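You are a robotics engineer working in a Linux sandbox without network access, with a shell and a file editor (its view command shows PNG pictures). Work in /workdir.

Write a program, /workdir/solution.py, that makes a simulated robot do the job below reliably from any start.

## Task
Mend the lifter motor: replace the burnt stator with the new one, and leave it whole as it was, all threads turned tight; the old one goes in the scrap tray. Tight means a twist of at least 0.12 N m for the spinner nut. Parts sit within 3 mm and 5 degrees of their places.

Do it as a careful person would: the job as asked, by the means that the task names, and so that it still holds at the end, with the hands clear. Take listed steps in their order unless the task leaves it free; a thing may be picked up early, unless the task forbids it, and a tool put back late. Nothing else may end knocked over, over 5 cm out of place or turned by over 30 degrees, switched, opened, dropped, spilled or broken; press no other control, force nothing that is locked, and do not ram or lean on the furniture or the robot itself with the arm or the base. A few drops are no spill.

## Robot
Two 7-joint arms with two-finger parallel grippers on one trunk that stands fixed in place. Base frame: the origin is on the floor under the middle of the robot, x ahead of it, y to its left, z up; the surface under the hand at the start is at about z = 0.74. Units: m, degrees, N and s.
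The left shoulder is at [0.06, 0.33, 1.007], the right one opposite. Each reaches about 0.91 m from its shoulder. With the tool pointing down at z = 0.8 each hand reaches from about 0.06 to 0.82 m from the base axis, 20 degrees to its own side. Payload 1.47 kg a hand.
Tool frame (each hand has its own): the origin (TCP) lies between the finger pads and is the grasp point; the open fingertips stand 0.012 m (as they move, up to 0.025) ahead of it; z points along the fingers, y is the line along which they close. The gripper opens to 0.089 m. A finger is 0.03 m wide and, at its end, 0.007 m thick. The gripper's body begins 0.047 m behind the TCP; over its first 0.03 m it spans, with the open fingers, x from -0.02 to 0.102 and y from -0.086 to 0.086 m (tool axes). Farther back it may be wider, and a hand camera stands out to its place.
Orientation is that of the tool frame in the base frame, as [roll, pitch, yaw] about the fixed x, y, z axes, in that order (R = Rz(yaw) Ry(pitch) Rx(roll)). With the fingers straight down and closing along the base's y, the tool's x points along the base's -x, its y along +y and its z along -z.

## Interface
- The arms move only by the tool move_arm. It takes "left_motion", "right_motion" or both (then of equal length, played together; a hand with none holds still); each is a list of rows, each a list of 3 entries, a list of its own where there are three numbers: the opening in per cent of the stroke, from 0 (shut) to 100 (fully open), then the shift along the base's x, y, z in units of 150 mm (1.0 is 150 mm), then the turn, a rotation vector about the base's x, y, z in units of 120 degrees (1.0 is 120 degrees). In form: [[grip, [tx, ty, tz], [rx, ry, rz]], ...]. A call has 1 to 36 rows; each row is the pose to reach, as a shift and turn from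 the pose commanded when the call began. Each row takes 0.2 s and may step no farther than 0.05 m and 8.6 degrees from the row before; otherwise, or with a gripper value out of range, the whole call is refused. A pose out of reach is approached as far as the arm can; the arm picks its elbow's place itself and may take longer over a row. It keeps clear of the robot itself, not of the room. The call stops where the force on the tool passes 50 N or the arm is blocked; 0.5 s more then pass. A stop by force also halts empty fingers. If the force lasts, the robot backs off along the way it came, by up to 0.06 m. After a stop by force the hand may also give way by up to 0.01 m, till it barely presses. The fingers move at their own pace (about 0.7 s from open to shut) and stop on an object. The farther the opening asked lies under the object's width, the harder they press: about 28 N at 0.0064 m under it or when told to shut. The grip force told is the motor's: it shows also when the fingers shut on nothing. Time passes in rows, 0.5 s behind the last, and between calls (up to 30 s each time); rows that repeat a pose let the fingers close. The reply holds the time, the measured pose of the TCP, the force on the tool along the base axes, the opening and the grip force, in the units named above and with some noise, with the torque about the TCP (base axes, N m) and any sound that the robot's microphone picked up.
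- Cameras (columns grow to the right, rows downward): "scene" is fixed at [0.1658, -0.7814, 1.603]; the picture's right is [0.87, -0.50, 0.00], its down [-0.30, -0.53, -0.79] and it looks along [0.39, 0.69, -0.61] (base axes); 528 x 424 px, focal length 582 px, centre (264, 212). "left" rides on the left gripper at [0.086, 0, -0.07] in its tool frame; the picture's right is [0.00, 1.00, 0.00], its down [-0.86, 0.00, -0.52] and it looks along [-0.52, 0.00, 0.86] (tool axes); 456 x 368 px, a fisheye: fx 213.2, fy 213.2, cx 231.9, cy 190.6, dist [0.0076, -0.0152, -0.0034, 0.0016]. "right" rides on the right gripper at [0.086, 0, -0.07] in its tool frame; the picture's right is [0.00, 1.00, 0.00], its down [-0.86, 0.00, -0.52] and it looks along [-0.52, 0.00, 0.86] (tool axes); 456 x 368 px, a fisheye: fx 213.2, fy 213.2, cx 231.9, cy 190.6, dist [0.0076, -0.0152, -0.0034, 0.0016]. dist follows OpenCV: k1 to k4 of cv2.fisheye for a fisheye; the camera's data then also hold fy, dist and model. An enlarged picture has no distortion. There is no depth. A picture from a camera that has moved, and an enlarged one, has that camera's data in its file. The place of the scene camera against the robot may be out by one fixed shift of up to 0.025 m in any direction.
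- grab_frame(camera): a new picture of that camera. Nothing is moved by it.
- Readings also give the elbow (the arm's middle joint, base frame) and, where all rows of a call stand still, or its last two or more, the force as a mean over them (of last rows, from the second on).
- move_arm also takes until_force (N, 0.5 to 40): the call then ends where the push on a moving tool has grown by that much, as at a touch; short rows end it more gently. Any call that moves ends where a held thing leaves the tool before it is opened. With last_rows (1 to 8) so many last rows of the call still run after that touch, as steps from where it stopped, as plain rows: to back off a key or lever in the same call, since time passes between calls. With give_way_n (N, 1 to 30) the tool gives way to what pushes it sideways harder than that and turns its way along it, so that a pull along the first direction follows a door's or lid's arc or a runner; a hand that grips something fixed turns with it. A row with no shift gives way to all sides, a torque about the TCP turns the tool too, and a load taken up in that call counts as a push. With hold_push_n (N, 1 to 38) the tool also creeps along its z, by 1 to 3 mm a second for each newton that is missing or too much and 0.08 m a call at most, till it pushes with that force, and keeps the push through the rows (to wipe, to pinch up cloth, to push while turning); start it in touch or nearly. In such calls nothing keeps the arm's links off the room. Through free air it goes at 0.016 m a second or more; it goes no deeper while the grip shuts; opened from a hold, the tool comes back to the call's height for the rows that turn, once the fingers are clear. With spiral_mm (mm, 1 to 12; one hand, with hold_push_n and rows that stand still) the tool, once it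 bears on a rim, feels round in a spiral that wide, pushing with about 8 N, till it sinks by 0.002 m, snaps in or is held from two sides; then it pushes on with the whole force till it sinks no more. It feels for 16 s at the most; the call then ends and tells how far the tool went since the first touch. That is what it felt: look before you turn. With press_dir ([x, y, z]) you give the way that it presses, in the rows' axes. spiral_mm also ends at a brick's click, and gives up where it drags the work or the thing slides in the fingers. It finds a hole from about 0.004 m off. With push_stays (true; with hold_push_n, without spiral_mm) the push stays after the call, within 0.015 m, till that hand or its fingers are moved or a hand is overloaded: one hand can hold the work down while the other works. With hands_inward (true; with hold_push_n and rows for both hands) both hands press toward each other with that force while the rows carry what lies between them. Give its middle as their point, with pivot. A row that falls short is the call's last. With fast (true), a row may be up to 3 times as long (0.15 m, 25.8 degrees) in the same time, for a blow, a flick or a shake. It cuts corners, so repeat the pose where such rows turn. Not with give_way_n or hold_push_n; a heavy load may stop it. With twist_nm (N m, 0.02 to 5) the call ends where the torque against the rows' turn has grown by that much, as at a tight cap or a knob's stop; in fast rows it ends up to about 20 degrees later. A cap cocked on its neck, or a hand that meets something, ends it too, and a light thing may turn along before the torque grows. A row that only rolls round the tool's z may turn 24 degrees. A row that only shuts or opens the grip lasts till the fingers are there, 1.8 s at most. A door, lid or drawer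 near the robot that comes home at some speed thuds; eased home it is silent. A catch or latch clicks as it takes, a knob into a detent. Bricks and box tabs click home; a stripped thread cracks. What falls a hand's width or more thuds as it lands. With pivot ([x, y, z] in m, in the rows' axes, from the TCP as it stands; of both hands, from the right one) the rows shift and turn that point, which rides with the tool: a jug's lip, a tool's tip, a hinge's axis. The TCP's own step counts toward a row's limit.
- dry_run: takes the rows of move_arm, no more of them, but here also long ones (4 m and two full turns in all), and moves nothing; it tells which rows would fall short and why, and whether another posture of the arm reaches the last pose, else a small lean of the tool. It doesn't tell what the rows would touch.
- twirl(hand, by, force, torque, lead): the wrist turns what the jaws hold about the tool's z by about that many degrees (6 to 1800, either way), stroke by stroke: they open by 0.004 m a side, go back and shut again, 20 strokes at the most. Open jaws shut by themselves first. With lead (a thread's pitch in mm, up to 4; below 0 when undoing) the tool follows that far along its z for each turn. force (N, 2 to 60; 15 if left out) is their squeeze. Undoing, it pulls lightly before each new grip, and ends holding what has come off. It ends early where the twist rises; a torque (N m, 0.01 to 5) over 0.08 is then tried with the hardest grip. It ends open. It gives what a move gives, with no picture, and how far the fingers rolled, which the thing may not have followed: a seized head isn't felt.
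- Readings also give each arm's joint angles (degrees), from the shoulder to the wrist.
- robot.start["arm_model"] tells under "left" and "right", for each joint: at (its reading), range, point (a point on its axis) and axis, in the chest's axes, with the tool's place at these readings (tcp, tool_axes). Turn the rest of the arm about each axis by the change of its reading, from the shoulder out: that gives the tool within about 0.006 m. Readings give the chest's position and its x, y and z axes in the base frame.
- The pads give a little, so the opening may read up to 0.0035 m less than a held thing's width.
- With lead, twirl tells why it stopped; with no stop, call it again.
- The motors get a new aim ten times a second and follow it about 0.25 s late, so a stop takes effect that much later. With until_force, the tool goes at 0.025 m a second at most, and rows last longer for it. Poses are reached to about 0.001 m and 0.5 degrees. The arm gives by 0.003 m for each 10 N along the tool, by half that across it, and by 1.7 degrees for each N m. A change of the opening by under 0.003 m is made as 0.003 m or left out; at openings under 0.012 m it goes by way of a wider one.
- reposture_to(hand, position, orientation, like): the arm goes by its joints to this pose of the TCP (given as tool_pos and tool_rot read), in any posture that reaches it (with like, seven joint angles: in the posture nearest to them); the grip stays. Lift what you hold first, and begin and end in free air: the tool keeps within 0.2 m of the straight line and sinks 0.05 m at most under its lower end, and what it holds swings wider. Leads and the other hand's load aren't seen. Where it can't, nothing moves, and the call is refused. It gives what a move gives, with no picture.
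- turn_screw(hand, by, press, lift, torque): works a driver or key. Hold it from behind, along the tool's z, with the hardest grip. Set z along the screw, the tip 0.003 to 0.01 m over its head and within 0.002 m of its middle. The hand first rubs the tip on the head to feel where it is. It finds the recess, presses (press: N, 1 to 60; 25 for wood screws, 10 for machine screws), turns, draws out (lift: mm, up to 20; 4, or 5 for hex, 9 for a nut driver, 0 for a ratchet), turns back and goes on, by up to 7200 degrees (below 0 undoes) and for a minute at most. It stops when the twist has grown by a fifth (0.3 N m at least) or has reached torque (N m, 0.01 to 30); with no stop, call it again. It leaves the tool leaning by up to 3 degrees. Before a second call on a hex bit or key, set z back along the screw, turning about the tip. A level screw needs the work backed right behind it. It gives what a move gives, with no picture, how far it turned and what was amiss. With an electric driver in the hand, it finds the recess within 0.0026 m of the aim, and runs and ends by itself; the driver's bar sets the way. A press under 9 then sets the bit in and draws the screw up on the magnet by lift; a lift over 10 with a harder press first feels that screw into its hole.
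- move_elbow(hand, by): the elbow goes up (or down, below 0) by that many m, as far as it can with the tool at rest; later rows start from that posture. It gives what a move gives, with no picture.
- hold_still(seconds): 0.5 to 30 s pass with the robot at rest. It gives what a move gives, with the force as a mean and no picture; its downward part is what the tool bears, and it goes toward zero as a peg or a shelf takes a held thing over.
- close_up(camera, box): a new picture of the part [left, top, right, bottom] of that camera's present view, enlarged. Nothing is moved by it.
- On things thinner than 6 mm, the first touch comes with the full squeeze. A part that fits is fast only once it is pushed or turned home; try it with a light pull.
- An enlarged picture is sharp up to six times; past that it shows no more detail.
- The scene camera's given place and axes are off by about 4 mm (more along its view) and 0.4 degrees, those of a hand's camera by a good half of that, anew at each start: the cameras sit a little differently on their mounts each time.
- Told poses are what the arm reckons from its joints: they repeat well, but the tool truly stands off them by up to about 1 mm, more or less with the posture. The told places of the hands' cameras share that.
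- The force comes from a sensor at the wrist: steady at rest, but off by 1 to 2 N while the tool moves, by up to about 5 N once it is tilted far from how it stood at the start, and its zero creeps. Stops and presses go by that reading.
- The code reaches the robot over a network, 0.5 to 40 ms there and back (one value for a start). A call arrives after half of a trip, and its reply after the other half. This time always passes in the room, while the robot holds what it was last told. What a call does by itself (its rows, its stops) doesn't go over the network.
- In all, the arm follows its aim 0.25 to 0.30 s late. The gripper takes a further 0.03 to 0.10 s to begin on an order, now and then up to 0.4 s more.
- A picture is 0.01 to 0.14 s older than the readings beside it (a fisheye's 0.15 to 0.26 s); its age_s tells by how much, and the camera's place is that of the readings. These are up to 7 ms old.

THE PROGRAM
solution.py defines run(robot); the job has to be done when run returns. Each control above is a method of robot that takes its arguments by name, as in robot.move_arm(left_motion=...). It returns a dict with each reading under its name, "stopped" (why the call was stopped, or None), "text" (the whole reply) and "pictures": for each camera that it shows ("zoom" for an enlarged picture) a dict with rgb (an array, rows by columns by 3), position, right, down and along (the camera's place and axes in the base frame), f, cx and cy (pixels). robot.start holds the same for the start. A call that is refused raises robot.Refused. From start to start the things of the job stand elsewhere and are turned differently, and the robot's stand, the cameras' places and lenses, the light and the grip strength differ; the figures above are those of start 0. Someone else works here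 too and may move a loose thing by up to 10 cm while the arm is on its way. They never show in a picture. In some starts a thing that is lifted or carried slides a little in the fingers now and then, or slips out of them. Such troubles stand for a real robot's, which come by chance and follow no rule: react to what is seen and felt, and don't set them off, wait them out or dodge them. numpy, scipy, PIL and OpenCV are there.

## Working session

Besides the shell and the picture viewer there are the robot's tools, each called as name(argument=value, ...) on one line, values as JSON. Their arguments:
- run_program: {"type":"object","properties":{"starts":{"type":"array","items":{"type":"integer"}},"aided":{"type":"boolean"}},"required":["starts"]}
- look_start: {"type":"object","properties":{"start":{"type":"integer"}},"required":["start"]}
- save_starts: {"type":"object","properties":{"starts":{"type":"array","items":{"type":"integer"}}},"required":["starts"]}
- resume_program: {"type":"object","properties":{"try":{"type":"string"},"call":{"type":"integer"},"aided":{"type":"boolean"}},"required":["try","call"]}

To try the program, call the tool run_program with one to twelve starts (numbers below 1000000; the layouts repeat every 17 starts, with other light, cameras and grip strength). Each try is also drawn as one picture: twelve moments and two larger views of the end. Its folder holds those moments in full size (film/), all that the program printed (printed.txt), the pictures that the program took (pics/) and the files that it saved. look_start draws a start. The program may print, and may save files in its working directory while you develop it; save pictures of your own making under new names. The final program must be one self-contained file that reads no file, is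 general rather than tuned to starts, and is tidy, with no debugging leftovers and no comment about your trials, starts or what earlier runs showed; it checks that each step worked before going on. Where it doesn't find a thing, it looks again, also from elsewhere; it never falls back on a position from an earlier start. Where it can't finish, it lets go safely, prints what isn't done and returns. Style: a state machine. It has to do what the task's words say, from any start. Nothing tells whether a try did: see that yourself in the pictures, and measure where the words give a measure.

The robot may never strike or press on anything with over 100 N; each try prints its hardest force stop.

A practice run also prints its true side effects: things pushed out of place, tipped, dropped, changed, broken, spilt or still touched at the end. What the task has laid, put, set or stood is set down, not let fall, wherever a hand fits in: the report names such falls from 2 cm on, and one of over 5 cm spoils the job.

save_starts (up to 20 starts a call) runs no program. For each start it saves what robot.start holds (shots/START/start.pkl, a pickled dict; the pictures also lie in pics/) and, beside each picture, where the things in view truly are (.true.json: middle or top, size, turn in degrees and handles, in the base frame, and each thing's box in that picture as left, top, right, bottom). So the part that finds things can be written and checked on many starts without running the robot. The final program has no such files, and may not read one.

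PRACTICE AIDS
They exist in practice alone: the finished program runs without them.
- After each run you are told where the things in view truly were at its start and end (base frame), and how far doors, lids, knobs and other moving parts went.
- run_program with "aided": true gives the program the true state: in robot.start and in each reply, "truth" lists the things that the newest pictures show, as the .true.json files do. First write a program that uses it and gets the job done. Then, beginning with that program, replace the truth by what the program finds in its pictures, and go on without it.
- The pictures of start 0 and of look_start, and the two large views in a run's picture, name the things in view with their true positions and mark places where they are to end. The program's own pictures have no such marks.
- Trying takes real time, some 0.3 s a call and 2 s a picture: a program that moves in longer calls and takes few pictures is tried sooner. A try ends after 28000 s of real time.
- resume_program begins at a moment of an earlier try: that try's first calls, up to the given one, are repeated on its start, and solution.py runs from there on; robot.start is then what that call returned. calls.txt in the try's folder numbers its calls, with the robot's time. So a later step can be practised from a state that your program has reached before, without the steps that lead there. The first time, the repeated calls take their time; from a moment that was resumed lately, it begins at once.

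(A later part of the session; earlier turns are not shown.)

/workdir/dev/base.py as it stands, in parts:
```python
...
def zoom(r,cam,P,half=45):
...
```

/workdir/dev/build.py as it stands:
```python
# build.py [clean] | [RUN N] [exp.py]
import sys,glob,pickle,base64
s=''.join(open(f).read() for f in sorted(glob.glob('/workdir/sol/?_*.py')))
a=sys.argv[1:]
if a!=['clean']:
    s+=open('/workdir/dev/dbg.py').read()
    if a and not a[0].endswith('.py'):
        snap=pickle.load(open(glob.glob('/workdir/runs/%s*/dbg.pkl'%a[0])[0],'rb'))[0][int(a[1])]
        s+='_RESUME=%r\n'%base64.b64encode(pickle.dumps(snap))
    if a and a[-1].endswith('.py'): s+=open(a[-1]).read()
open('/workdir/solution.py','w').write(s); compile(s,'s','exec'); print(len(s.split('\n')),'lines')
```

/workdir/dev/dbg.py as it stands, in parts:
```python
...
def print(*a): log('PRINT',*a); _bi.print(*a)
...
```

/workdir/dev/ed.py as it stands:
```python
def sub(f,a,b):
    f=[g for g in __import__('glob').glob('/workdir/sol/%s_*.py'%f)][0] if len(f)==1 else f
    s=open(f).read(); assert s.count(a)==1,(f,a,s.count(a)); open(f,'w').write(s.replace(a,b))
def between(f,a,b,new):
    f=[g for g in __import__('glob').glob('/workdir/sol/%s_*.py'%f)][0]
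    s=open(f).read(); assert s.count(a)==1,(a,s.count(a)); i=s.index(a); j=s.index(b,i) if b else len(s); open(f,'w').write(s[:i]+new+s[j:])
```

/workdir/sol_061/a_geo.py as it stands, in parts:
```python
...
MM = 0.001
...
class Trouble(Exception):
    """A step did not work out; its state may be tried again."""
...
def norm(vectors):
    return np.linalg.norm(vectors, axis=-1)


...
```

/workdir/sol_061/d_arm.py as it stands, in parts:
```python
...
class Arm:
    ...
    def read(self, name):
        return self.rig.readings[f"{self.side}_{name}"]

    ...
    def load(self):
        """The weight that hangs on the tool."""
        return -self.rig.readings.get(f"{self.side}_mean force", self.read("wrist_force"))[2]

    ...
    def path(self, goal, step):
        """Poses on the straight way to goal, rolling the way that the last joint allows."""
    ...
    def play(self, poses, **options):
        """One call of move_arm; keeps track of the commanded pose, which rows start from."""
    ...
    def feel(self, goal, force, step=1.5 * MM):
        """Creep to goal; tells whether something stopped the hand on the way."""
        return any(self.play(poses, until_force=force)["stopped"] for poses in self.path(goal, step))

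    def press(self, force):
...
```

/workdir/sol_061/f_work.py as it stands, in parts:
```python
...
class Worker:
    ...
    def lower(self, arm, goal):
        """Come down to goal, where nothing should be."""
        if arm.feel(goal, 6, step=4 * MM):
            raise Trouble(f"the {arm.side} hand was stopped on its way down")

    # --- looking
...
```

```bash
cd /workdir && sed -n 55,90p runs/062_start45678/calls.txt | tr '\n' ';'; echo; grep -n "def park" -A42 sol/f_work.py; grep -n "def set_down" -A30 sol/f_work.py; grep -n "def lift_off" -A16 sol/g_job.py
```

```text
55 222.8 s move_arm;56 227.4 s move_arm;57 227.4 s close_up;58 231.6 s move_arm;59 233.1 s move_arm;60 234.9 s move_arm;61 239.4 s move_arm;62 239.4 s close_up;63 242.2 s move_arm;64 242.2 s close_up;65 243.7 s move_arm;66 247.8 s move_arm;67 249.3 s move_arm;68 251.1 s move_arm;69 252.8 s move_arm;70 254.7 s move_arm;71 256.5 s move_arm;72 257.9 s move_arm;73 260.2 s move_arm;74 260.2 s close_up;75 262.5 s move_arm;76 262.5 s close_up;77 264.7 s move_arm;78 264.7 s close_up;79 266.9 s move_arm;80 266.9 s close_up;81 271.1 s move_arm;82 271.1 s close_up;83 271.2 s close_up;84 272.6 s move_arm;85 277.2 s move_arm;86 278.7 s move_arm;87 280.5 s move_arm;88 282.4 s move_arm;89 284.3 s move_arm;90 288.8 s move_arm;
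416:    def park(self):
417-        """Lay the held part on a free place of the board."""
418-        bench, part = self.bench, self.hold.part
419-        bound_for = bench.loose.get(TRAY, bench.motor) if part is BURNT else bench.motor
420-        spots = bench.spots(part, self.nearest(bound_for.pos))
421-        for batch in np.array_split(np.array(spots[::2], object), len(spots) // 12 + 1):
422-            options = [bench.best_turn(self.hold, spot) for spot in batch]
423-            cost, target = min(options, key=lambda option: option[0], default=(np.inf, None))
424-            if np.isfinite(cost):
425-                self.set_down(target)
426-                if target.tilt < INVERTED:
427-                    bench.loose[part] = part.at_rest(bench.loose[part])
428-                return
429-        raise Trouble(f"there is no room to lay the {part.name} down")
430-
431-    def let_down(self):
432-        """The last resort: lower the held part where it is until it touches, and let it go."""
433-        arm = self.hold.arm
434-        arm.feel(Pose([*arm.aim.pos[:2], self.bench.floor(arm.aim.pos)], arm.aim.rot), 3, step=4 * MM)
435-        self.release()
436-        arm.move(self.above(arm.aim))
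402:    def set_down(self, target):
403-        """Lower the held part until it is felt to stand on something, and let it go."""
404-        arm, part = self.hold[:2]
405-        self.travel(arm, self.tool_for(target))
406-        self.lower(arm, self.tool_for(target) + 0.022 * UP)
407-        if target.tilt < FALLEN:
408-            self.measure_hold()
409-        touched = arm.feel(self.tool_for(target) + -0.01 * UP, 3)
410-        self.check_hold()
411-        if not touched or arm.pose.pos[2] > self.tool_for(target).pos[2] + 0.012:
412-            raise Trouble(f"the {part.name} did not come down where it should")
413-        self.bench.loose[part] = self.release()
414-        arm.move(self.above(arm.aim))
415-
416-    def park(self):
417-        """Lay the held part on a free place of the board."""
418-        bench, part = self.bench, self.hold.part
419-        bound_for = bench.loose.get(TRAY, bench.motor) if part is BURNT else bench.motor
420-        spots = bench.spots(part, self.nearest(bound_for.pos))
421-        for batch in np.array_split(np.array(spots[::2], object), len(spots) // 12 + 1):
422-            options = [bench.best_turn(self.hold, spot) for spot in batch]
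423-            cost, target = min(options, key=lambda option: option[0], default=(np.inf, None))
424-            if np.isfinite(cost):
425-                self.set_down(target)
426-                if target.tilt < INVERTED:
427-                    bench.loose[part] = part.at_rest(bench.loose[part])
428-                return
429-        raise Trouble(f"there is no room to lay the {part.name} down")
430-
431-    def let_down(self):
432-        """The last resort: lower the held part where it is until it touches, and let it go."""
201:    def lift_off(self, part):
202-        self.take(part, self.choose(part, self.arms, ANY_STYLE))
203-        self.park()
204-
205-    def pull_off(self, bell):
206-        """The bell is snapped on and the boom lies loose, so the other hand holds the boom down."""
207-        bench = self.bench
208-        helper = self.nearest(bench.motor(Y))
209-        puller = next(arm for arm in self.arms if arm is not helper)
210-        rot = turn(-30 * bench.motor.rot[:, 0]) @ tool_rot(bench.board().yaw)
211-        press = Pose((0, 0.072, -0.002), bench.motor.rot.T @ rot).raised(-fingertip(0.0))
212-        helper.opening = STROKE
213-        self.travel(helper, bench.motor @ press)
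214-        self.measure_motor(helper)
215-        helper.grip(0.0)
216-        helper.move(self.above(bench.motor @ press))
217-        self.lower(helper, bench.motor @ press + 0.008 * UP)
```

```bash
cd /workdir && cp solution.py dev/clean_061.py && cat > solution.py <<'E'
def run(robot):
    print("\n".join(l for l in robot.start["text"].split("\n") if not l.startswith(("right", "chest"))))
E
ls runs/062_start45678/pics | grep png | sed -n 18,34p | tr '\n' ' '
```

```text
038_zoom.png 042_zoom.png 043_zoom.png 052_zoom.png 053_zoom.png 059_zoom.png 060_zoom.png 071_zoom.png 077_zoom.png 079_zoom.png 090_zoom.png 092_zoom.png 094_zoom.png 097_zoom.png 099_zoom.png 100_zoom.png 109_zoom.png 
```

resume_program(try="062_start45678", call=72)

```text
start 45678: the program ran to its end; ended at 258 s after 0 calls; force stops 0; side effects: none; picture: runs/063_start45678/film.png
truly, at the start (base frame, m): new stator middle [0.641, 0.005, 0.761], turned -170.0 degrees; lifter propeller middle [0.64, 0.13, 0.808], turned -90.0 degrees; propeller washer middle [0.64, 0.13, 0.816], turned -90.0 degrees; motor bell middle [0.64, 0.13, 0.804], turned -90.0 degrees; spinner nut middle [0.64, 0.13, 0.832], turned -90.0 degrees; scrap tray top [0.734, -0.065, 0.758], turned -19.0 degrees; motor boom middle [0.64, 0.196, 0.774], turned -90.0 degrees; orange crew t-shirt middle [0.399, -0.45, 0.77], its own corners (two of the hem, then the upper outer ends) [[0.321, -0.429, 0.742], [0.387, -0.479, 0.745], [0.386, -0.536, 0.741], [0.343, -0.361, 0.741]], the middle of its top edge [0.497, -0.475, 0.749], 18% lying open; scrap tray middle [0.734, -0.065, 0.766], turned -19.0 degrees; motor repair board middle [0.64, 0.13, 0.755], turned -90.0 degrees
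truly, at the end (base frame, m): new stator middle [0.641, 0.005, 0.761], turned -170.0 degrees; lifter propeller middle [0.64, 0.131, 0.808], turned -90.0 degrees; propeller washer middle [0.7, 0.171, 0.757], turned -67.0 degrees; motor bell middle [0.64, 0.131, 0.804], turned -90.0 degrees; spinner nut middle [0.58, 0.061, 0.766], turned -147.0 degrees; scrap tray top [0.734, -0.065, 0.758], turned -19.0 degrees; motor boom middle [0.64, 0.196, 0.774], turned -90.0 degrees; motor repair board middle [0.64, 0.13, 0.755], turned -90.0 degrees; motor repair leaflet middle [0.909, 0.123, 0.873], turned -91.0 degrees; orange crew t-shirt middle [0.399, -0.45, 0.77], its own corners (two of the hem, then the upper outer ends) [[0.321, -0.429, 0.742], [0.387, -0.479, 0.745], [0.386, -0.536, 0.741], [0.343, -0.361, 0.741]], the middle of its top edge [0.497, -0.475, 0.749], 18% lying open; scrap tray middle [0.734, -0.065, 0.766], turned -19.0 degrees; wire reel middle [0.965, 0.48, 0.761], turned -171.0 degrees
time: 257.9
left_tool_pos: [0.6991, 0.1717, 0.8702]
left_tool_rot: [-179.9, 0.0, 0.3]
left_wrist_force: [-0.2, 0.2, 0.3]
left_mean force: [-0.37, 0.23, 0.41]
left_wrist_torque: [-0.03, -0.05, -0.02]
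left_finger_gap: 0.0
left_grasp_force: 21.0
left_joint angles: [26.5, 44.5, -19.6, 70.7, 14.7, 67.1, 6.8]
left_elbow: [0.2831, 0.238, 1.1811]
left joints allow a turn about the tool's z of: [200.0, -180.0]
```

resume_program(try="062_start45678", call=71)

```text
start 45678: the program ran to its end; ended at 256 s after 0 calls; force stops 0; side effects: none; picture: runs/064_start45678/film.png
truly, at the start (base frame, m): new stator middle [0.641, 0.005, 0.761], turned -170.0 degrees; lifter propeller middle [0.64, 0.13, 0.808], turned -90.0 degrees; propeller washer middle [0.64, 0.13, 0.816], turned -90.0 degrees; motor bell middle [0.64, 0.13, 0.804], turned -90.0 degrees; spinner nut middle [0.64, 0.13, 0.832], turned -90.0 degrees; scrap tray top [0.734, -0.065, 0.758], turned -19.0 degrees; motor boom middle [0.64, 0.196, 0.774], turned -90.0 degrees; orange crew t-shirt middle [0.399, -0.45, 0.77], its own corners (two of the hem, then the upper outer ends) [[0.321, -0.429, 0.742], [0.387, -0.479, 0.745], [0.386, -0.536, 0.741], [0.343, -0.361, 0.741]], the middle of its top edge [0.497, -0.475, 0.749], 18% lying open; scrap tray middle [0.734, -0.065, 0.766], turned -19.0 degrees; motor repair board middle [0.64, 0.13, 0.755], turned -90.0 degrees
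truly, at the end (base frame, m): new stator middle [0.641, 0.005, 0.761], turned -170.0 degrees; lifter propeller middle [0.64, 0.131, 0.808], turned -90.0 degrees; propeller washer middle [0.7, 0.171, 0.757], turned -67.0 degrees; motor bell middle [0.64, 0.131, 0.804], turned -90.0 degrees; spinner nut middle [0.58, 0.061, 0.766], turned -147.0 degrees; scrap tray top [0.734, -0.065, 0.758], turned -19.0 degrees; motor boom middle [0.64, 0.196, 0.774], turned -90.0 degrees; motor repair board middle [0.64, 0.13, 0.755], turned -90.0 degrees; motor repair leaflet middle [0.909, 0.123, 0.873], turned -91.0 degrees; scrap tray middle [0.734, -0.065, 0.766], turned -19.0 degrees; orange crew t-shirt middle [0.399, -0.45, 0.77], its own corners (two of the hem, then the upper outer ends) [[0.321, -0.429, 0.742], [0.387, -0.479, 0.745], [0.386, -0.536, 0.741], [0.343, -0.361, 0.741]], the middle of its top edge [0.497, -0.475, 0.749], 18% lying open; wire reel middle [0.965, 0.48, 0.761], turned -171.0 degrees
time: 256.5
left_tool_pos: [0.6996, 0.1717, 0.8416]
left_tool_rot: [-179.9, 0.0, 0.3]
left_wrist_force: [0.0, 0.1, -0.1]
left_wrist_torque: [-0.02, -0.03, -0.01]
left_finger_gap: 0.0
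left_grasp_force: 21.2
left_joint angles: [26.6, 46.4, -19.4, 72.4, 15.5, 63.8, 6.3]
left_elbow: [0.2881, 0.2349, 1.1729]
left joints allow a turn about the tool's z of: [200.0, -180.0]
stopped in row 8 (left hand): the held thing left the tool; the commanded pose is now the measured one
```

```bash
cd /workdir && grep -n "feel(" sol/*.py && python - <<'E'
exec(open('dev/ed.py').read())
sub('d','''        """Creep to goal; tells whether something stopped the hand on the way."""
        return any(self.play(poses, until_force=force)["stopped"] for poses in self.path(goal, step))
''','''        """Creep to goal; tells what stopped the hand on the way, if anything did."""
        stops = (self.play(poses, until_force=force)["stopped"] for poses in self.path(goal, step))
        return next(filter(None, stops), None)
''')
sub('f','''        if arm.feel(goal, 6, step=4 * MM):
            raise Trouble(f"the {arm.side} hand was stopped on its way down")
''','''        stopped = arm.feel(goal, 6, step=4 * MM)
        if stopped:
            raise Trouble(f"on its way down, the {arm.side} arm {stopped}")
''')
E
python dev/build.py clean; diff dev/clean_061.py solution.py; sed -n 1,30p solution.py; tail -8 solution.py
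```

```text
sol/d_arm.py:176:    def feel(self, goal, force, step=1.5 * MM):
sol/f_work.py:55:        if arm.feel(goal, 6, step=4 * MM):
sol/f_work.py:332:        if arm.feel(tool, 4, step=2.5 * MM) and (arm.pose.pos - tool.pos) @ way > 2.5 * MM:
sol/f_work.py:349:        arm.feel(arm.aim + -0.03 * UP, 4)
sol/f_work.py:360:            arm.feel(arm.aim + 0.008 * UP, 8, step=4 * MM)
sol/f_work.py:409:        touched = arm.feel(self.tool_for(target) + -0.01 * UP, 3)
sol/f_work.py:434:        arm.feel(Pose([*arm.aim.pos[:2], self.bench.floor(arm.aim.pos)], arm.aim.rot), 3, step=4 * MM)
sol/g_job.py:176:        arm.feel(start + -0.0025 * UP, 3, step=MM)
sol/g_job.py:177:        arm.feel(arm.aim + shift, 6, step=2.5 * MM)
sol/g_job.py:218:        if not helper.feel(bench.motor @ press + -0.006 * UP, 4):
sol/g_job.py:225:        puller.feel(puller.aim + 0.014 * UP, 35, step=0.8 * MM)
sol/g_job.py:284:            arm.feel(self.tool_for(seat) + nudge + -0.012 * UP, 7, step=1.2 * MM)
sol/g_job.py:322:        if not arm.feel(push + -0.012 * UP, 4, step=2.5 * MM) or arm.pose.pos[2] > push.pos[2] + 0.005:
1891 lines
716,717c716,718
<         """Creep to goal; tells whether something stopped the hand on the way."""
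<         return any(self.play(poses, until_force=force)["stopped"] for poses in self.path(goal, step))
---
>         """Creep to goal; tells what stopped the hand on the way, if anything did."""
>         stops = (self.play(poses, until_force=force)["stopped"] for poses in self.path(goal, step))
>         return next(filter(None, stops), None)
1149,1150c1150,1152
<         if arm.feel(goal, 6, step=4 * MM):
<             raise Trouble(f"the {arm.side} hand was stopped on its way down")
---
>         stopped = arm.feel(goal, 6, step=4 * MM)
>         if stopped:
>             raise Trouble(f"on its way down, the {arm.side} arm {stopped}")
"""Mend the lifter motor: strip it, swap the burnt stator for the new one, build it up again.

The job is a state machine (class Job). Every thing is measured by fitting its outline to
enlarged pictures of the hands' cameras, just before it is touched and again once it is held.
Lengths are in metres (the parts' drawings in millimetres), angles in degrees.
"""
import itertools
from collections import Counter, namedtuple
from contextlib import suppress
from copy import copy
from enum import Enum

import cv2
import numpy as np
from scipy.spatial.transform import Rotation

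MM = 0.001
X, Y, UP = np.eye(3)


class Trouble(Exception):
    """A step did not work out; its state may be tried again."""


# ----------------------------------------------------------------------------- geometry

def norm(vectors):
    return np.linalg.norm(vectors, axis=-1)


            if view.shows(SOOT, tray(list(floor))[None]).mean() < 0.08:
                self.done.remove(State.SCRAP)
                raise Trouble("the burnt stator is not in the tray")
        self.done.add(State.INSPECT)


def run(robot):
    Job(robot).run()
```

run_program(starts=[4100,4101,4102,4103,4104,4105,4106,4107,4108,4109,4110,4111])

```text
start 4100: the program ran to its end; ended at 784 s after 286 calls; force stops 0; side effects: none; picture: runs/065_start4100/film.png
truly, at the start (base frame, m): new stator middle [0.682, -0.035, 0.761], turned -144.0 degrees; lifter propeller middle [0.69, 0.08, 0.808], turned -90.0 degrees; propeller washer middle [0.69, 0.08, 0.816], turned -90.0 degrees; motor bell middle [0.69, 0.08, 0.804], turned -90.0 degrees; spinner nut middle [0.69, 0.08, 0.832], turned -90.0 degrees; scrap tray top [0.773, -0.114, 0.758], turned 12.0 degrees; motor boom middle [0.69, 0.145, 0.774], turned -90.0 degrees; scrap tray middle [0.773, -0.114, 0.766], turned 12.0 degrees; motor repair board middle [0.69, 0.08, 0.755], turned -90.0 degrees
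truly, at the end (base frame, m): lifter propeller middle [0.69, 0.08, 0.808], turned -89.0 degrees; propeller washer middle [0.69, 0.08, 0.816], turned -84.0 degrees; motor bell middle [0.69, 0.08, 0.804], turned -91.0 degrees; spinner nut middle [0.69, 0.08, 0.832], turned -132.0 degrees; burnt stator middle [0.773, -0.113, 0.765], turned -33.0 degrees; scrap tray top [0.773, -0.114, 0.758], turned 12.0 degrees; orange crew t-shirt middle [0.448, -0.5, 0.77], its own corners (two of the hem, then the upper outer ends) [[0.371, -0.479, 0.742], [0.437, -0.529, 0.745], [0.436, -0.586, 0.741], [0.393, -0.411, 0.741]], the middle of its top edge [0.547, -0.525, 0.749], 18% lying open; motor boom middle [0.69, 0.145, 0.774], turned -90.0 degrees; motor repair board middle [0.69, 0.08, 0.755], turned -90.0 degrees; video plug middle [0.504, 0.708, 0.746], turned 90.0 degrees
The motor is mended, and the burnt stator lies in the scrap tray.

start 4101: the program ran to its end; ended at 853 s after 321 calls; force stops 0; side effects: none; picture: runs/065_start4101/film.png
truly, at the start (base frame, m): new stator middle [0.72, -0.189, 0.756], turned 40.0 degrees; lifter propeller middle [0.64, 0.03, 0.808], turned -90.0 degrees; propeller washer middle [0.64, 0.03, 0.816], turned -90.0 degrees; motor bell middle [0.64, 0.03, 0.804], turned -90.0 degrees; spinner nut middle [0.64, 0.03, 0.832], turned -90.0 degrees; scrap tray top [0.735, -0.081, 0.758], turned -5.0 degrees; motor boom middle [0.64, 0.096, 0.774], turned -90.0 degrees; motor repair board middle [0.64, 0.03, 0.755], turned -90.0 degrees
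truly, at the end (base frame, m): new stator middle [0.64, 0.031, 0.785], turned 150.0 degrees; lifter propeller middle [0.64, 0.031, 0.808], turned -89.0 degrees; propeller washer middle [0.64, 0.03, 0.816], turned -98.0 degrees; motor bell middle [0.64, 0.031, 0.804], turned 90.0 degrees; spinner nut middle [0.64, 0.031, 0.832], turned -140.0 degrees; burnt stator middle [0.735, -0.08, 0.765], turned -36.0 degrees; scrap tray top [0.735, -0.081, 0.758], turned -5.0 degrees; orange crew t-shirt middle [0.399, -0.55, 0.77], its own corners (two of the hem, then the upper outer ends) [[0.321, -0.529, 0.742], [0.387, -0.579, 0.745], [0.386, -0.636, 0.741], [0.343, -0.461, 0.741]], the middle of its top edge [0.497, -0.575, 0.749], 18% lying open; motor boom middle [0.64, 0.096, 0.774], turned -90.0 degrees; video plug middle [0.453, 0.658, 0.746], turned 90.0 degrees; motor repair board middle [0.64, 0.03, 0.755], turned -90.0 degrees; scrap tray middle [0.735, -0.081, 0.766], turned -5.0 degrees
Setback while trying to fit the bell: the bell is no longer where it was.
Setback while trying to fit the bell: the right arm stopped in row 6 (right hand): the held thing left the tool; the commanded pose is now the measured one.
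The motor is mended, and the burnt stator lies in the scrap tray.

start 4102: the program ran to its end; ended at 779 s after 285 calls; force stops 0; side effects: none; picture: runs/065_start4102/film.png
truly, at the start (base frame, m): new stator middle [0.776, 0.071, 0.761], turned 101.0 degrees; lifter propeller middle [0.69, 0.08, 0.808], turned -90.0 degrees; propeller washer middle [0.69, 0.08, 0.816], turned -90.0 degrees; motor bell middle [0.69, 0.08, 0.804], turned -90.0 degrees; spinner nut middle [0.69, 0.08, 0.832], turned -90.0 degrees; scrap tray top [0.727, -0.155, 0.753], turned -16.0 degrees; motor boom middle [0.69, 0.146, 0.774], turned -90.0 degrees; motor repair board middle [0.69, 0.08, 0.755], turned -90.0 degrees
truly, at the end (base frame, m): new stator middle [0.69, 0.08, 0.785], turned 91.0 degrees; lifter propeller middle [0.691, 0.08, 0.808], turned -90.0 degrees; propeller washer middle [0.69, 0.08, 0.816], turned -82.0 degrees; motor bell middle [0.69, 0.08, 0.804], turned -91.0 degrees; spinner nut middle [0.69, 0.08, 0.832], turned -41.0 degrees; burnt stator middle [0.728, -0.159, 0.759], turned -45.0 degrees; scrap tray top [0.727, -0.157, 0.753], turned -15.0 degrees; orange crew t-shirt middle [0.449, -0.5, 0.77], its own corners (two of the hem, then the upper outer ends) [[0.371, -0.479, 0.742], [0.437, -0.529, 0.745], [0.436, -0.586, 0.741], [0.393, -0.411, 0.741]], the middle of its top edge [0.547, -0.525, 0.749], 18% lying open; motor boom middle [0.69, 0.145, 0.774], turned -90.0 degrees; scrap tray middle [0.727, -0.158, 0.761], turned -15.0 degrees; motor repair board middle [0.69, 0.08, 0.755], turned -90.0 degrees; video plug middle [0.503, 0.708, 0.746], turned 90.0 degrees
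The motor is mended, and the burnt stator lies in the scrap tray.

start 4103: the program ran to its end; ended at 786 s after 288 calls; force stops 0; side effects: none; picture: runs/065_start4103/film.png
truly, at the start (base frame, m): new stator middle [0.723, 0.141, 0.761], turned 149.0 degrees; lifter propeller middle [0.64, 0.13, 0.808], turned -90.0 degrees; propeller washer middle [0.64, 0.13, 0.816], turned -90.0 degrees; motor bell middle [0.64, 0.13, 0.804], turned -90.0 degrees; spinner nut middle [0.64, 0.13, 0.832], turned -90.0 degrees; scrap tray top [0.67, -0.109, 0.753], turned 133.0 degrees; scrap tray middle [0.67, -0.11, 0.761], turned 133.0 degrees; motor boom middle [0.64, 0.196, 0.774], turned -90.0 degrees; orange crew t-shirt middle [0.399, -0.45, 0.77], its own corners (two of the hem, then the upper outer ends) [[0.321, -0.429, 0.742], [0.387, -0.479, 0.745], [0.386, -0.536, 0.741], [0.343, -0.361, 0.741]], the middle of its top edge [0.497, -0.475, 0.749], 18% lying open; motor repair board middle [0.64, 0.13, 0.755], turned -90.0 degrees
truly, at the end (base frame, m): new stator middle [0.641, 0.13, 0.785], turned 122.0 degrees; lifter propeller middle [0.641, 0.13, 0.808], turned -90.0 degrees; propeller washer middle [0.641, 0.13, 0.816], turned -84.0 degrees; motor bell middle [0.64, 0.13, 0.804], turned -89.0 degrees; spinner nut middle [0.64, 0.13, 0.832], turned -129.0 degrees; burnt stator middle [0.67, -0.112, 0.76], turned -78.0 degrees; scrap tray top [0.67, -0.111, 0.753], turned 133.0 degrees; orange crew t-shirt middle [0.399, -0.45, 0.77], its own corners (two of the hem, then the upper outer ends) [[0.321, -0.429, 0.742], [0.387, -0.479, 0.745], [0.386, -0.536, 0.741], [0.343, -0.361, 0.741]], the middle of its top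 edge [0.497, -0.475, 0.749], 18% lying open; motor boom middle [0.64, 0.195, 0.774], turned -90.0 degrees; motor repair board middle [0.64, 0.13, 0.755], turned -90.0 degrees; scrap tray middle [0.67, -0.112, 0.761], turned 133.0 degrees
The motor is mended, and the burnt stator lies in the scrap tray.

start 4104: the program ran to its end; ended at 1110 s after 462 calls; force stops 0; side effects: none; picture: runs/065_start4104/film.png
truly, at the start (base frame, m): new stator middle [0.745, -0.095, 0.761], turned -43.0 degrees; lifter propeller middle [0.69, 0.08, 0.808], turned -90.0 degrees; propeller washer middle [0.69, 0.08, 0.816], turned -90.0 degrees; motor bell middle [0.69, 0.08, 0.804], turned -90.0 degrees; spinner nut middle [0.69, 0.08, 0.832], turned -90.0 degrees; scrap tray top [0.784, 0.05, 0.758], turned 30.0 degrees; motor boom middle [0.69, 0.145, 0.774], turned -90.0 degrees; motor repair board middle [0.69, 0.08, 0.755], turned -90.0 degrees; scrap tray middle [0.784, 0.05, 0.766], turned 30.0 degrees
truly, at the end (base frame, m): new stator middle [0.69, 0.079, 0.785], turned -31.0 degrees; lifter propeller middle [0.69, 0.08, 0.808], turned -92.0 degrees; propeller washer middle [0.69, 0.079, 0.816], turned -82.0 degrees; motor bell middle [0.69, 0.08, 0.804], turned -90.0 degrees; spinner nut middle [0.69, 0.08, 0.832], turned -120.0 degrees; burnt stator middle [0.784, 0.049, 0.765], turned -120.0 degrees; scrap tray top [0.784, 0.05, 0.758], turned 30.0 degrees; orange crew t-shirt middle [0.448, -0.5, 0.77], its own corners (two of the hem, then the upper outer ends) [[0.371, -0.479, 0.742], [0.437, -0.529, 0.745], [0.436, -0.586, 0.741], [0.393, -0.411, 0.741]], the middle of its top edge [0.547, -0.525, 0.749], 18% lying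 open; motor boom middle [0.69, 0.145, 0.774], turned -90.0 degrees; motor repair board middle [0.69, 0.08, 0.755], turned -90.0 degrees; video plug middle [0.504, 0.708, 0.746], turned 90.0 degrees
Setback while trying to fit the propeller: the fingers did not get down beside the propeller.
Setback while trying to fit the propeller: it is not seen on its seat.
The motor is mended, and the burnt stator lies in the scrap tray.

start 4105: the program ran to its end; ended at 778 s after 297 calls; force stops 0; side effects: none; picture: runs/065_start4105/film.png
truly, at the start (base frame, m): new stator middle [0.605, 0.034, 0.761], turned -66.0 degrees; lifter propeller middle [0.64, 0.18, 0.808], turned -90.0 degrees; propeller washer middle [0.64, 0.18, 0.816], turned -90.0 degrees; motor bell middle [0.64, 0.18, 0.804], turned -90.0 degrees; spinner nut middle [0.64, 0.18, 0.832], turned -90.0 degrees; scrap tray top [0.713, 0.096, 0.758], turned 170.0 degrees; motor boom middle [0.64, 0.246, 0.774], turned -90.0 degrees
truly, at the end (base frame, m): new stator middle [0.64, 0.181, 0.785], turned -60.0 degrees; lifter propeller middle [0.64, 0.181, 0.808], turned -89.0 degrees; motor bell middle [0.64, 0.181, 0.804], turned -91.0 degrees; spinner nut middle [0.64, 0.181, 0.832], turned 126.0 degrees; burnt stator middle [0.714, 0.096, 0.765], turned -175.0 degrees; scrap tray top [0.713, 0.096, 0.758], turned 170.0 degrees; orange crew t-shirt middle [0.398, -0.4, 0.77], its own corners (two of the hem, then the upper outer ends) [[0.321, -0.379, 0.742], [0.387, -0.429, 0.745], [0.386, -0.486, 0.741], [0.343, -0.311, 0.741]], the middle of its top edge [0.497, -0.425, 0.749], 18% lying open; motor boom middle [0.64, 0.246, 0.774], turned -90.0 degrees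; motor repair board middle [0.64, 0.18, 0.755], turned -90.0 degrees; scrap tray middle [0.713, 0.096, 0.766], turned 170.0 degrees
Setback while trying to fit the spinner nut: the spinner nut is no longer where it was.
The motor is mended, and the burnt stator lies in the scrap tray.

start 4106: the program ran to its end; ended at 871 s after 349 calls; force stops 0; side effects: none; picture: runs/065_start4106/film.png
truly, at the start (base frame, m): new stator middle [0.689, -0.152, 0.747], turned 95.0 degrees; lifter propeller middle [0.64, 0.08, 0.808], turned -90.0 degrees; propeller washer middle [0.64, 0.08, 0.816], turned -90.0 degrees; motor bell middle [0.64, 0.08, 0.804], turned -90.0 degrees; spinner nut middle [0.64, 0.08, 0.832], turned -90.0 degrees; scrap tray top [0.728, 0.124, 0.758], turned 179.0 degrees; motor boom middle [0.64, 0.146, 0.774], turned -90.0 degrees; orange crew t-shirt middle [0.399, -0.5, 0.77], its own corners (two of the hem, then the upper outer ends) [[0.321, -0.479, 0.742], [0.387, -0.529, 0.745], [0.386, -0.586, 0.741], [0.343, -0.411, 0.741]], the middle of its top edge [0.497, -0.525, 0.749], 18% lying open; motor repair board middle [0.64, 0.08, 0.755], turned -90.0 degrees
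truly, at the end (base frame, m): new stator middle [0.64, 0.08, 0.785], turned 29.0 degrees; lifter propeller middle [0.641, 0.08, 0.808], turned -89.0 degrees; propeller washer middle [0.641, 0.08, 0.816], turned -98.0 degrees; motor bell middle [0.64, 0.08, 0.804], turned 151.0 degrees; spinner nut middle [0.64, 0.08, 0.832], turned -115.0 degrees; burnt stator middle [0.728, 0.124, 0.765], turned -166.0 degrees; scrap tray top [0.728, 0.124, 0.758], turned 179.0 degrees; orange crew t-shirt middle [0.399, -0.5, 0.77], its own corners (two of the hem, then the upper outer ends) [[0.321, -0.479, 0.742], [0.387, -0.529, 0.745], [0.386, -0.586, 0.741], [0.343, -0.411, 0.741]], the middle of its top edge [0.497, -0.525, 0.749], 18% lying open; motor boom middle [0.64, 0.146, 0.774], turned -90.0 degrees; motor repair board middle [0.64, 0.08, 0.755], turned -90.0 degrees; scrap tray middle [0.728, 0.124, 0.766], turned 179.0 degrees; video plug middle [0.453, 0.708, 0.746], turned 90.0 degrees
Setback while trying to fit the bell: the bell is no longer where it was.
Setback while trying to fit the bell: the right arm fell short of its goal.
Setback while trying to fit the spinner nut: the left arm stopped in row 5 (left hand): the held thing left the tool; the commanded pose is now the measured one.
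The motor is mended, and the burnt stator lies in the scrap tray.

start 4107: the program ran to its end; ended at 760 s after 281 calls; force stops 0; side effects: none; picture: runs/065_start4107/film.png
truly, at the start (base frame, m): new stator middle [0.664, -0.051, 0.761], turned 103.0 degrees; lifter propeller middle [0.69, 0.08, 0.808], turned -90.0 degrees; propeller washer middle [0.69, 0.08, 0.816], turned -90.0 degrees; motor bell middle [0.69, 0.08, 0.804], turned -90.0 degrees; spinner nut middle [0.69, 0.08, 0.832], turned -90.0 degrees; scrap tray top [0.781, 0.115, 0.758], turned -143.0 degrees
truly, at the end (base frame, m): new stator middle [0.691, 0.08, 0.785], turned 119.0 degrees; lifter propeller middle [0.691, 0.08, 0.808], turned -90.0 degrees; propeller washer middle [0.69, 0.08, 0.816], turned -82.0 degrees; motor bell middle [0.69, 0.08, 0.804], turned -90.0 degrees; spinner nut middle [0.69, 0.08, 0.832], turned -77.0 degrees; burnt stator middle [0.782, 0.115, 0.765], turned -112.0 degrees; scrap tray top [0.782, 0.115, 0.758], turned -143.0 degrees; orange crew t-shirt middle [0.449, -0.5, 0.77], its own corners (two of the hem, then the upper outer ends) [[0.371, -0.479, 0.742], [0.437, -0.529, 0.745], [0.436, -0.586, 0.741], [0.393, -0.411, 0.741]], the middle of its top edge [0.547, -0.525, 0.749], 18% lying open; motor boom middle [0.69, 0.145, 0.774], turned -90.0 degrees; video plug middle [0.503, 0.708, 0.746], turned 90.0 degrees; motor repair board middle [0.69, 0.08, 0.755], turned -90.0 degrees
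The motor is mended, and the burnt stator lies in the scrap tray.

start 4108: the program ran to its end; ended at 796 s after 296 calls; force stops 0; side effects: none; picture: runs/065_start4108/film.png
truly, at the start (base frame, m): new stator middle [0.715, 0.163, 0.761], turned -23.0 degrees; lifter propeller middle [0.64, 0.18, 0.808], turned -90.0 degrees; propeller washer middle [0.64, 0.18, 0.816], turned -90.0 degrees; motor bell middle [0.64, 0.18, 0.804], turned -90.0 degrees; spinner nut middle [0.64, 0.18, 0.832], turned -90.0 degrees; scrap tray top [0.677, -0.037, 0.756], turned 179.0 degrees; motor boom middle [0.64, 0.245, 0.774], turned -90.0 degrees; motor repair board middle [0.64, 0.18, 0.755], turned -90.0 degrees; scrap tray middle [0.677, -0.04, 0.763], turned 179.0 degrees; orange crew t-shirt middle [0.398, -0.4, 0.77], its own corners (two of the hem, then the upper outer ends) [[0.321, -0.379, 0.742], [0.387, -0.429, 0.745], [0.386, -0.486, 0.741], [0.343, -0.311, 0.741]], the middle of its top edge [0.497, -0.425, 0.749], 18% lying open
truly, at the end (base frame, m): new stator middle [0.641, 0.18, 0.785], turned 1.0 degrees; lifter propeller middle [0.641, 0.18, 0.808], turned -89.0 degrees; propeller washer middle [0.64, 0.18, 0.816], turned -83.0 degrees; motor bell middle [0.64, 0.18, 0.804], turned -90.0 degrees; spinner nut middle [0.64, 0.18, 0.832], turned 20.0 degrees; burnt stator middle [0.677, -0.057, 0.757], turned 136.0 degrees; scrap tray top [0.677, -0.04, 0.755], turned 180.0 degrees; orange crew t-shirt middle [0.398, -0.4, 0.77], its own corners (two of the hem, then the upper outer ends) [[0.321, -0.379, 0.742], [0.387, -0.429, 0.745], [0.386, -0.486, 0.741], [0.343, -0.311, 0.741]], the middle of its top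 edge [0.497, -0.425, 0.749], 18% lying open; motor boom middle [0.64, 0.246, 0.774], turned -90.0 degrees; motor repair board middle [0.641, 0.18, 0.755], turned -90.0 degrees; scrap tray middle [0.677, -0.043, 0.762], turned 180.0 degrees
The motor is mended, and the burnt stator lies in the scrap tray.

start 4109: the program ran to its end; ended at 759 s after 277 calls; force stops 0; side effects: none; picture: runs/065_start4109/film.png
truly, at the start (base frame, m): new stator middle [0.737, 0.085, 0.761], turned 35.0 degrees; lifter propeller middle [0.64, 0.13, 0.808], turned -90.0 degrees; propeller washer middle [0.64, 0.13, 0.816], turned -90.0 degrees; motor bell middle [0.64, 0.13, 0.804], turned -90.0 degrees; spinner nut middle [0.64, 0.13, 0.832], turned -90.0 degrees; scrap tray top [0.644, -0.098, 0.754], turned -176.0 degrees; scrap tray middle [0.644, -0.1, 0.761], turned -176.0 degrees; motor boom middle [0.64, 0.195, 0.774], turned -90.0 degrees; motor repair board middle [0.64, 0.13, 0.755], turned -90.0 degrees; orange crew t-shirt middle [0.398, -0.45, 0.77], its own corners (two of the hem, then the upper outer ends) [[0.321, -0.429, 0.742], [0.387, -0.479, 0.745], [0.386, -0.536, 0.741], [0.343, -0.361, 0.741]], the middle of its top edge [0.497, -0.475, 0.749], 18% lying open
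truly, at the end (base frame, m): new stator middle [0.64, 0.13, 0.785], turned 61.0 degrees; lifter propeller middle [0.64, 0.131, 0.808], turned -90.0 degrees; propeller washer middle [0.64, 0.13, 0.816], turned -82.0 degrees; motor bell middle [0.64, 0.13, 0.804], turned -91.0 degrees; spinner nut middle [0.64, 0.13, 0.832], turned -55.0 degrees; burnt stator middle [0.645, -0.116, 0.756], turned 139.0 degrees; scrap tray top [0.644, -0.1, 0.753], turned -177.0 degrees; orange crew t-shirt middle [0.398, -0.45, 0.77], its own corners (two of the hem, then the upper outer ends) [[0.321, -0.429, 0.742], [0.387, -0.479, 0.745], [0.386, -0.536, 0.741], [0.343, -0.361, 0.741]], the middle of its top edge [0.497, -0.475, 0.749], 18% lying open; motor boom middle [0.64, 0.196, 0.774], turned -90.0 degrees; motor repair board middle [0.641, 0.13, 0.755], turned -90.0 degrees; scrap tray middle [0.644, -0.102, 0.761], turned -177.0 degrees
The motor is mended, and the burnt stator lies in the scrap tray.

start 4110: the program ran to its end; ended at 807 s after 311 calls; force stops 0; side effects: none; picture: runs/065_start4110/film.png
truly, at the start (base frame, m): new stator middle [0.682, -0.142, 0.755], turned 50.0 degrees; lifter propeller middle [0.69, 0.08, 0.808], turned -90.0 degrees; propeller washer middle [0.69, 0.08, 0.816], turned -90.0 degrees; motor bell middle [0.69, 0.08, 0.804], turned -90.0 degrees; spinner nut middle [0.69, 0.08, 0.832], turned -90.0 degrees; scrap tray top [0.769, -0.013, 0.758], turned 41.0 degrees; motor boom middle [0.69, 0.145, 0.774], turned -90.0 degrees; motor repair board middle [0.69, 0.08, 0.755], turned -90.0 degrees
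truly, at the end (base frame, m): new stator middle [0.69, 0.08, 0.785], turned 179.0 degrees; lifter propeller middle [0.69, 0.08, 0.808], turned -90.0 degrees; propeller washer middle [0.69, 0.08, 0.816], turned -82.0 degrees; motor bell middle [0.69, 0.08, 0.804], turned -90.0 degrees; spinner nut middle [0.69, 0.08, 0.832], turned -120.0 degrees; burnt stator middle [0.77, -0.014, 0.765], turned 161.0 degrees; scrap tray top [0.769, -0.013, 0.758], turned 41.0 degrees; orange crew t-shirt middle [0.448, -0.5, 0.77], its own corners (two of the hem, then the upper outer ends) [[0.371, -0.479, 0.742], [0.437, -0.529, 0.745], [0.436, -0.586, 0.741], [0.393, -0.411, 0.741]], the middle of its top edge [0.547, -0.525, 0.749], 18% lying open; motor boom middle [0.69, 0.145, 0.774], turned -90.0 degrees; motor repair board middle [0.69, 0.08, 0.755], turned -90.0 degrees; video plug middle [0.504, 0.708, 0.746], turned 90.0 degrees
Setback while trying to lay the burnt stator in the scrap tray: the left arm stopped in row 6 (left hand): the held thing left the tool; the commanded pose is now the measured one.
The motor is mended, and the burnt stator lies in the scrap tray.

start 4111: the program ran to its end; ended at 935 s after 390 calls; force stops 0; side effects: none; picture: runs/065_start4111/film.png
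truly, at the start (base frame, m): new stator middle [0.777, 0.205, 0.761], turned -26.0 degrees; lifter propeller middle [0.69, 0.18, 0.808], turned -90.0 degrees; propeller washer middle [0.69, 0.18, 0.816], turned -90.0 degrees; motor bell middle [0.69, 0.18, 0.804], turned -90.0 degrees; spinner nut middle [0.69, 0.18, 0.832], turned -90.0 degrees; scrap tray top [0.703, 0.013, 0.758], turned 84.0 degrees; motor boom middle [0.69, 0.245, 0.774], turned -90.0 degrees; motor repair board middle [0.69, 0.18, 0.755], turned -90.0 degrees; scrap tray middle [0.703, 0.013, 0.766], turned 84.0 degrees; orange crew t-shirt middle [0.448, -0.4, 0.77], its own corners (two of the hem, then the upper outer ends) [[0.371, -0.379, 0.742], [0.437, -0.429, 0.745], [0.436, -0.486, 0.741], [0.393, -0.311, 0.741]], the middle of its top edge [0.547, -0.425, 0.749], 18% lying open
truly, at the end (base frame, m): new stator middle [0.691, 0.181, 0.785], turned -30.0 degrees; lifter propeller middle [0.691, 0.181, 0.808], turned -89.0 degrees; propeller washer middle [0.69, 0.181, 0.816], turned 116.0 degrees; motor bell middle [0.691, 0.181, 0.804], turned -90.0 degrees; spinner nut middle [0.691, 0.181, 0.832], turned -104.0 degrees; burnt stator middle [0.704, 0.014, 0.765], turned -81.0 degrees; scrap tray top [0.703, 0.013, 0.758], turned 84.0 degrees; orange crew t-shirt middle [0.448, -0.4, 0.77], its own corners (two of the hem, then the upper outer ends) [[0.371, -0.379, 0.742], [0.437, -0.429, 0.745], [0.436, -0.486, 0.741], [0.393, -0.311, 0.741]], the middle of its top edge [0.547, -0.425, 0.749], 18% lying open; motor boom middle [0.69, 0.246, 0.774], turned -90.0 degrees; motor repair board middle [0.691, 0.18, 0.755], turned -90.0 degrees
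Setback while trying to fit the washer: the left arm stopped in row 5 (left hand): the held thing left the tool; the commanded pose is now the measured one.
Setback while trying to fit the spinner nut: the spinner nut is no longer where it was.
The motor is mended, and the burnt stator lies in the scrap tray.
```

```bash
cd /workdir && python - <<'E'
import glob,json,cv2,numpy as np
def near(s,c,lim=4200):
    d='runs/065_start'+s; out=[]
    for fn in sorted(glob.glob(d+'/pics/*zoom.png')):
        p=json.load(open(fn[:-3]+'json'))
        ax=np.array([p['right'],p['down'],p['along']]); l=ax@(np.array([*c,0.80])-p['position'])
        uv=np.array([p['cx'],p['cy']])+p['f']*l[:2]/l[2]
        if p['f']/l[2]>lim and np.linalg.norm(uv-228)<170: out.append(fn)
    return out
def tile(fn):
    im=cv2.resize(cv2.imread(fn),(170,170)); cv2.putText(im,fn.split('start')[1][:4]+' '+fn.split('/')[-1][:3],(2,14),0,0.5,(0,255,255),1); return im
a=near('4100',(0.69,0.08)); b=near('4105',(0.64,0.18))
z=sorted(glob.glob('runs/065_start4104/pics/*zoom.png')); z=[f for f in z if int(f.split('/')[-1][:3])>=215]
print(len(z))
fs=a[-22:-15]+a[-1:]+b[-11:-4]+b[-1:]+z[:48]
ims=[tile(f) for f in fs]; ims+=[np.zeros((170,170,3),np.uint8)]*(-len(ims)%8)
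cv2.imwrite('m.png',np.vstack([np.hstack(ims[i:i+8]) for i in range(0,len(ims),8)]))
E
```

```text
97
```

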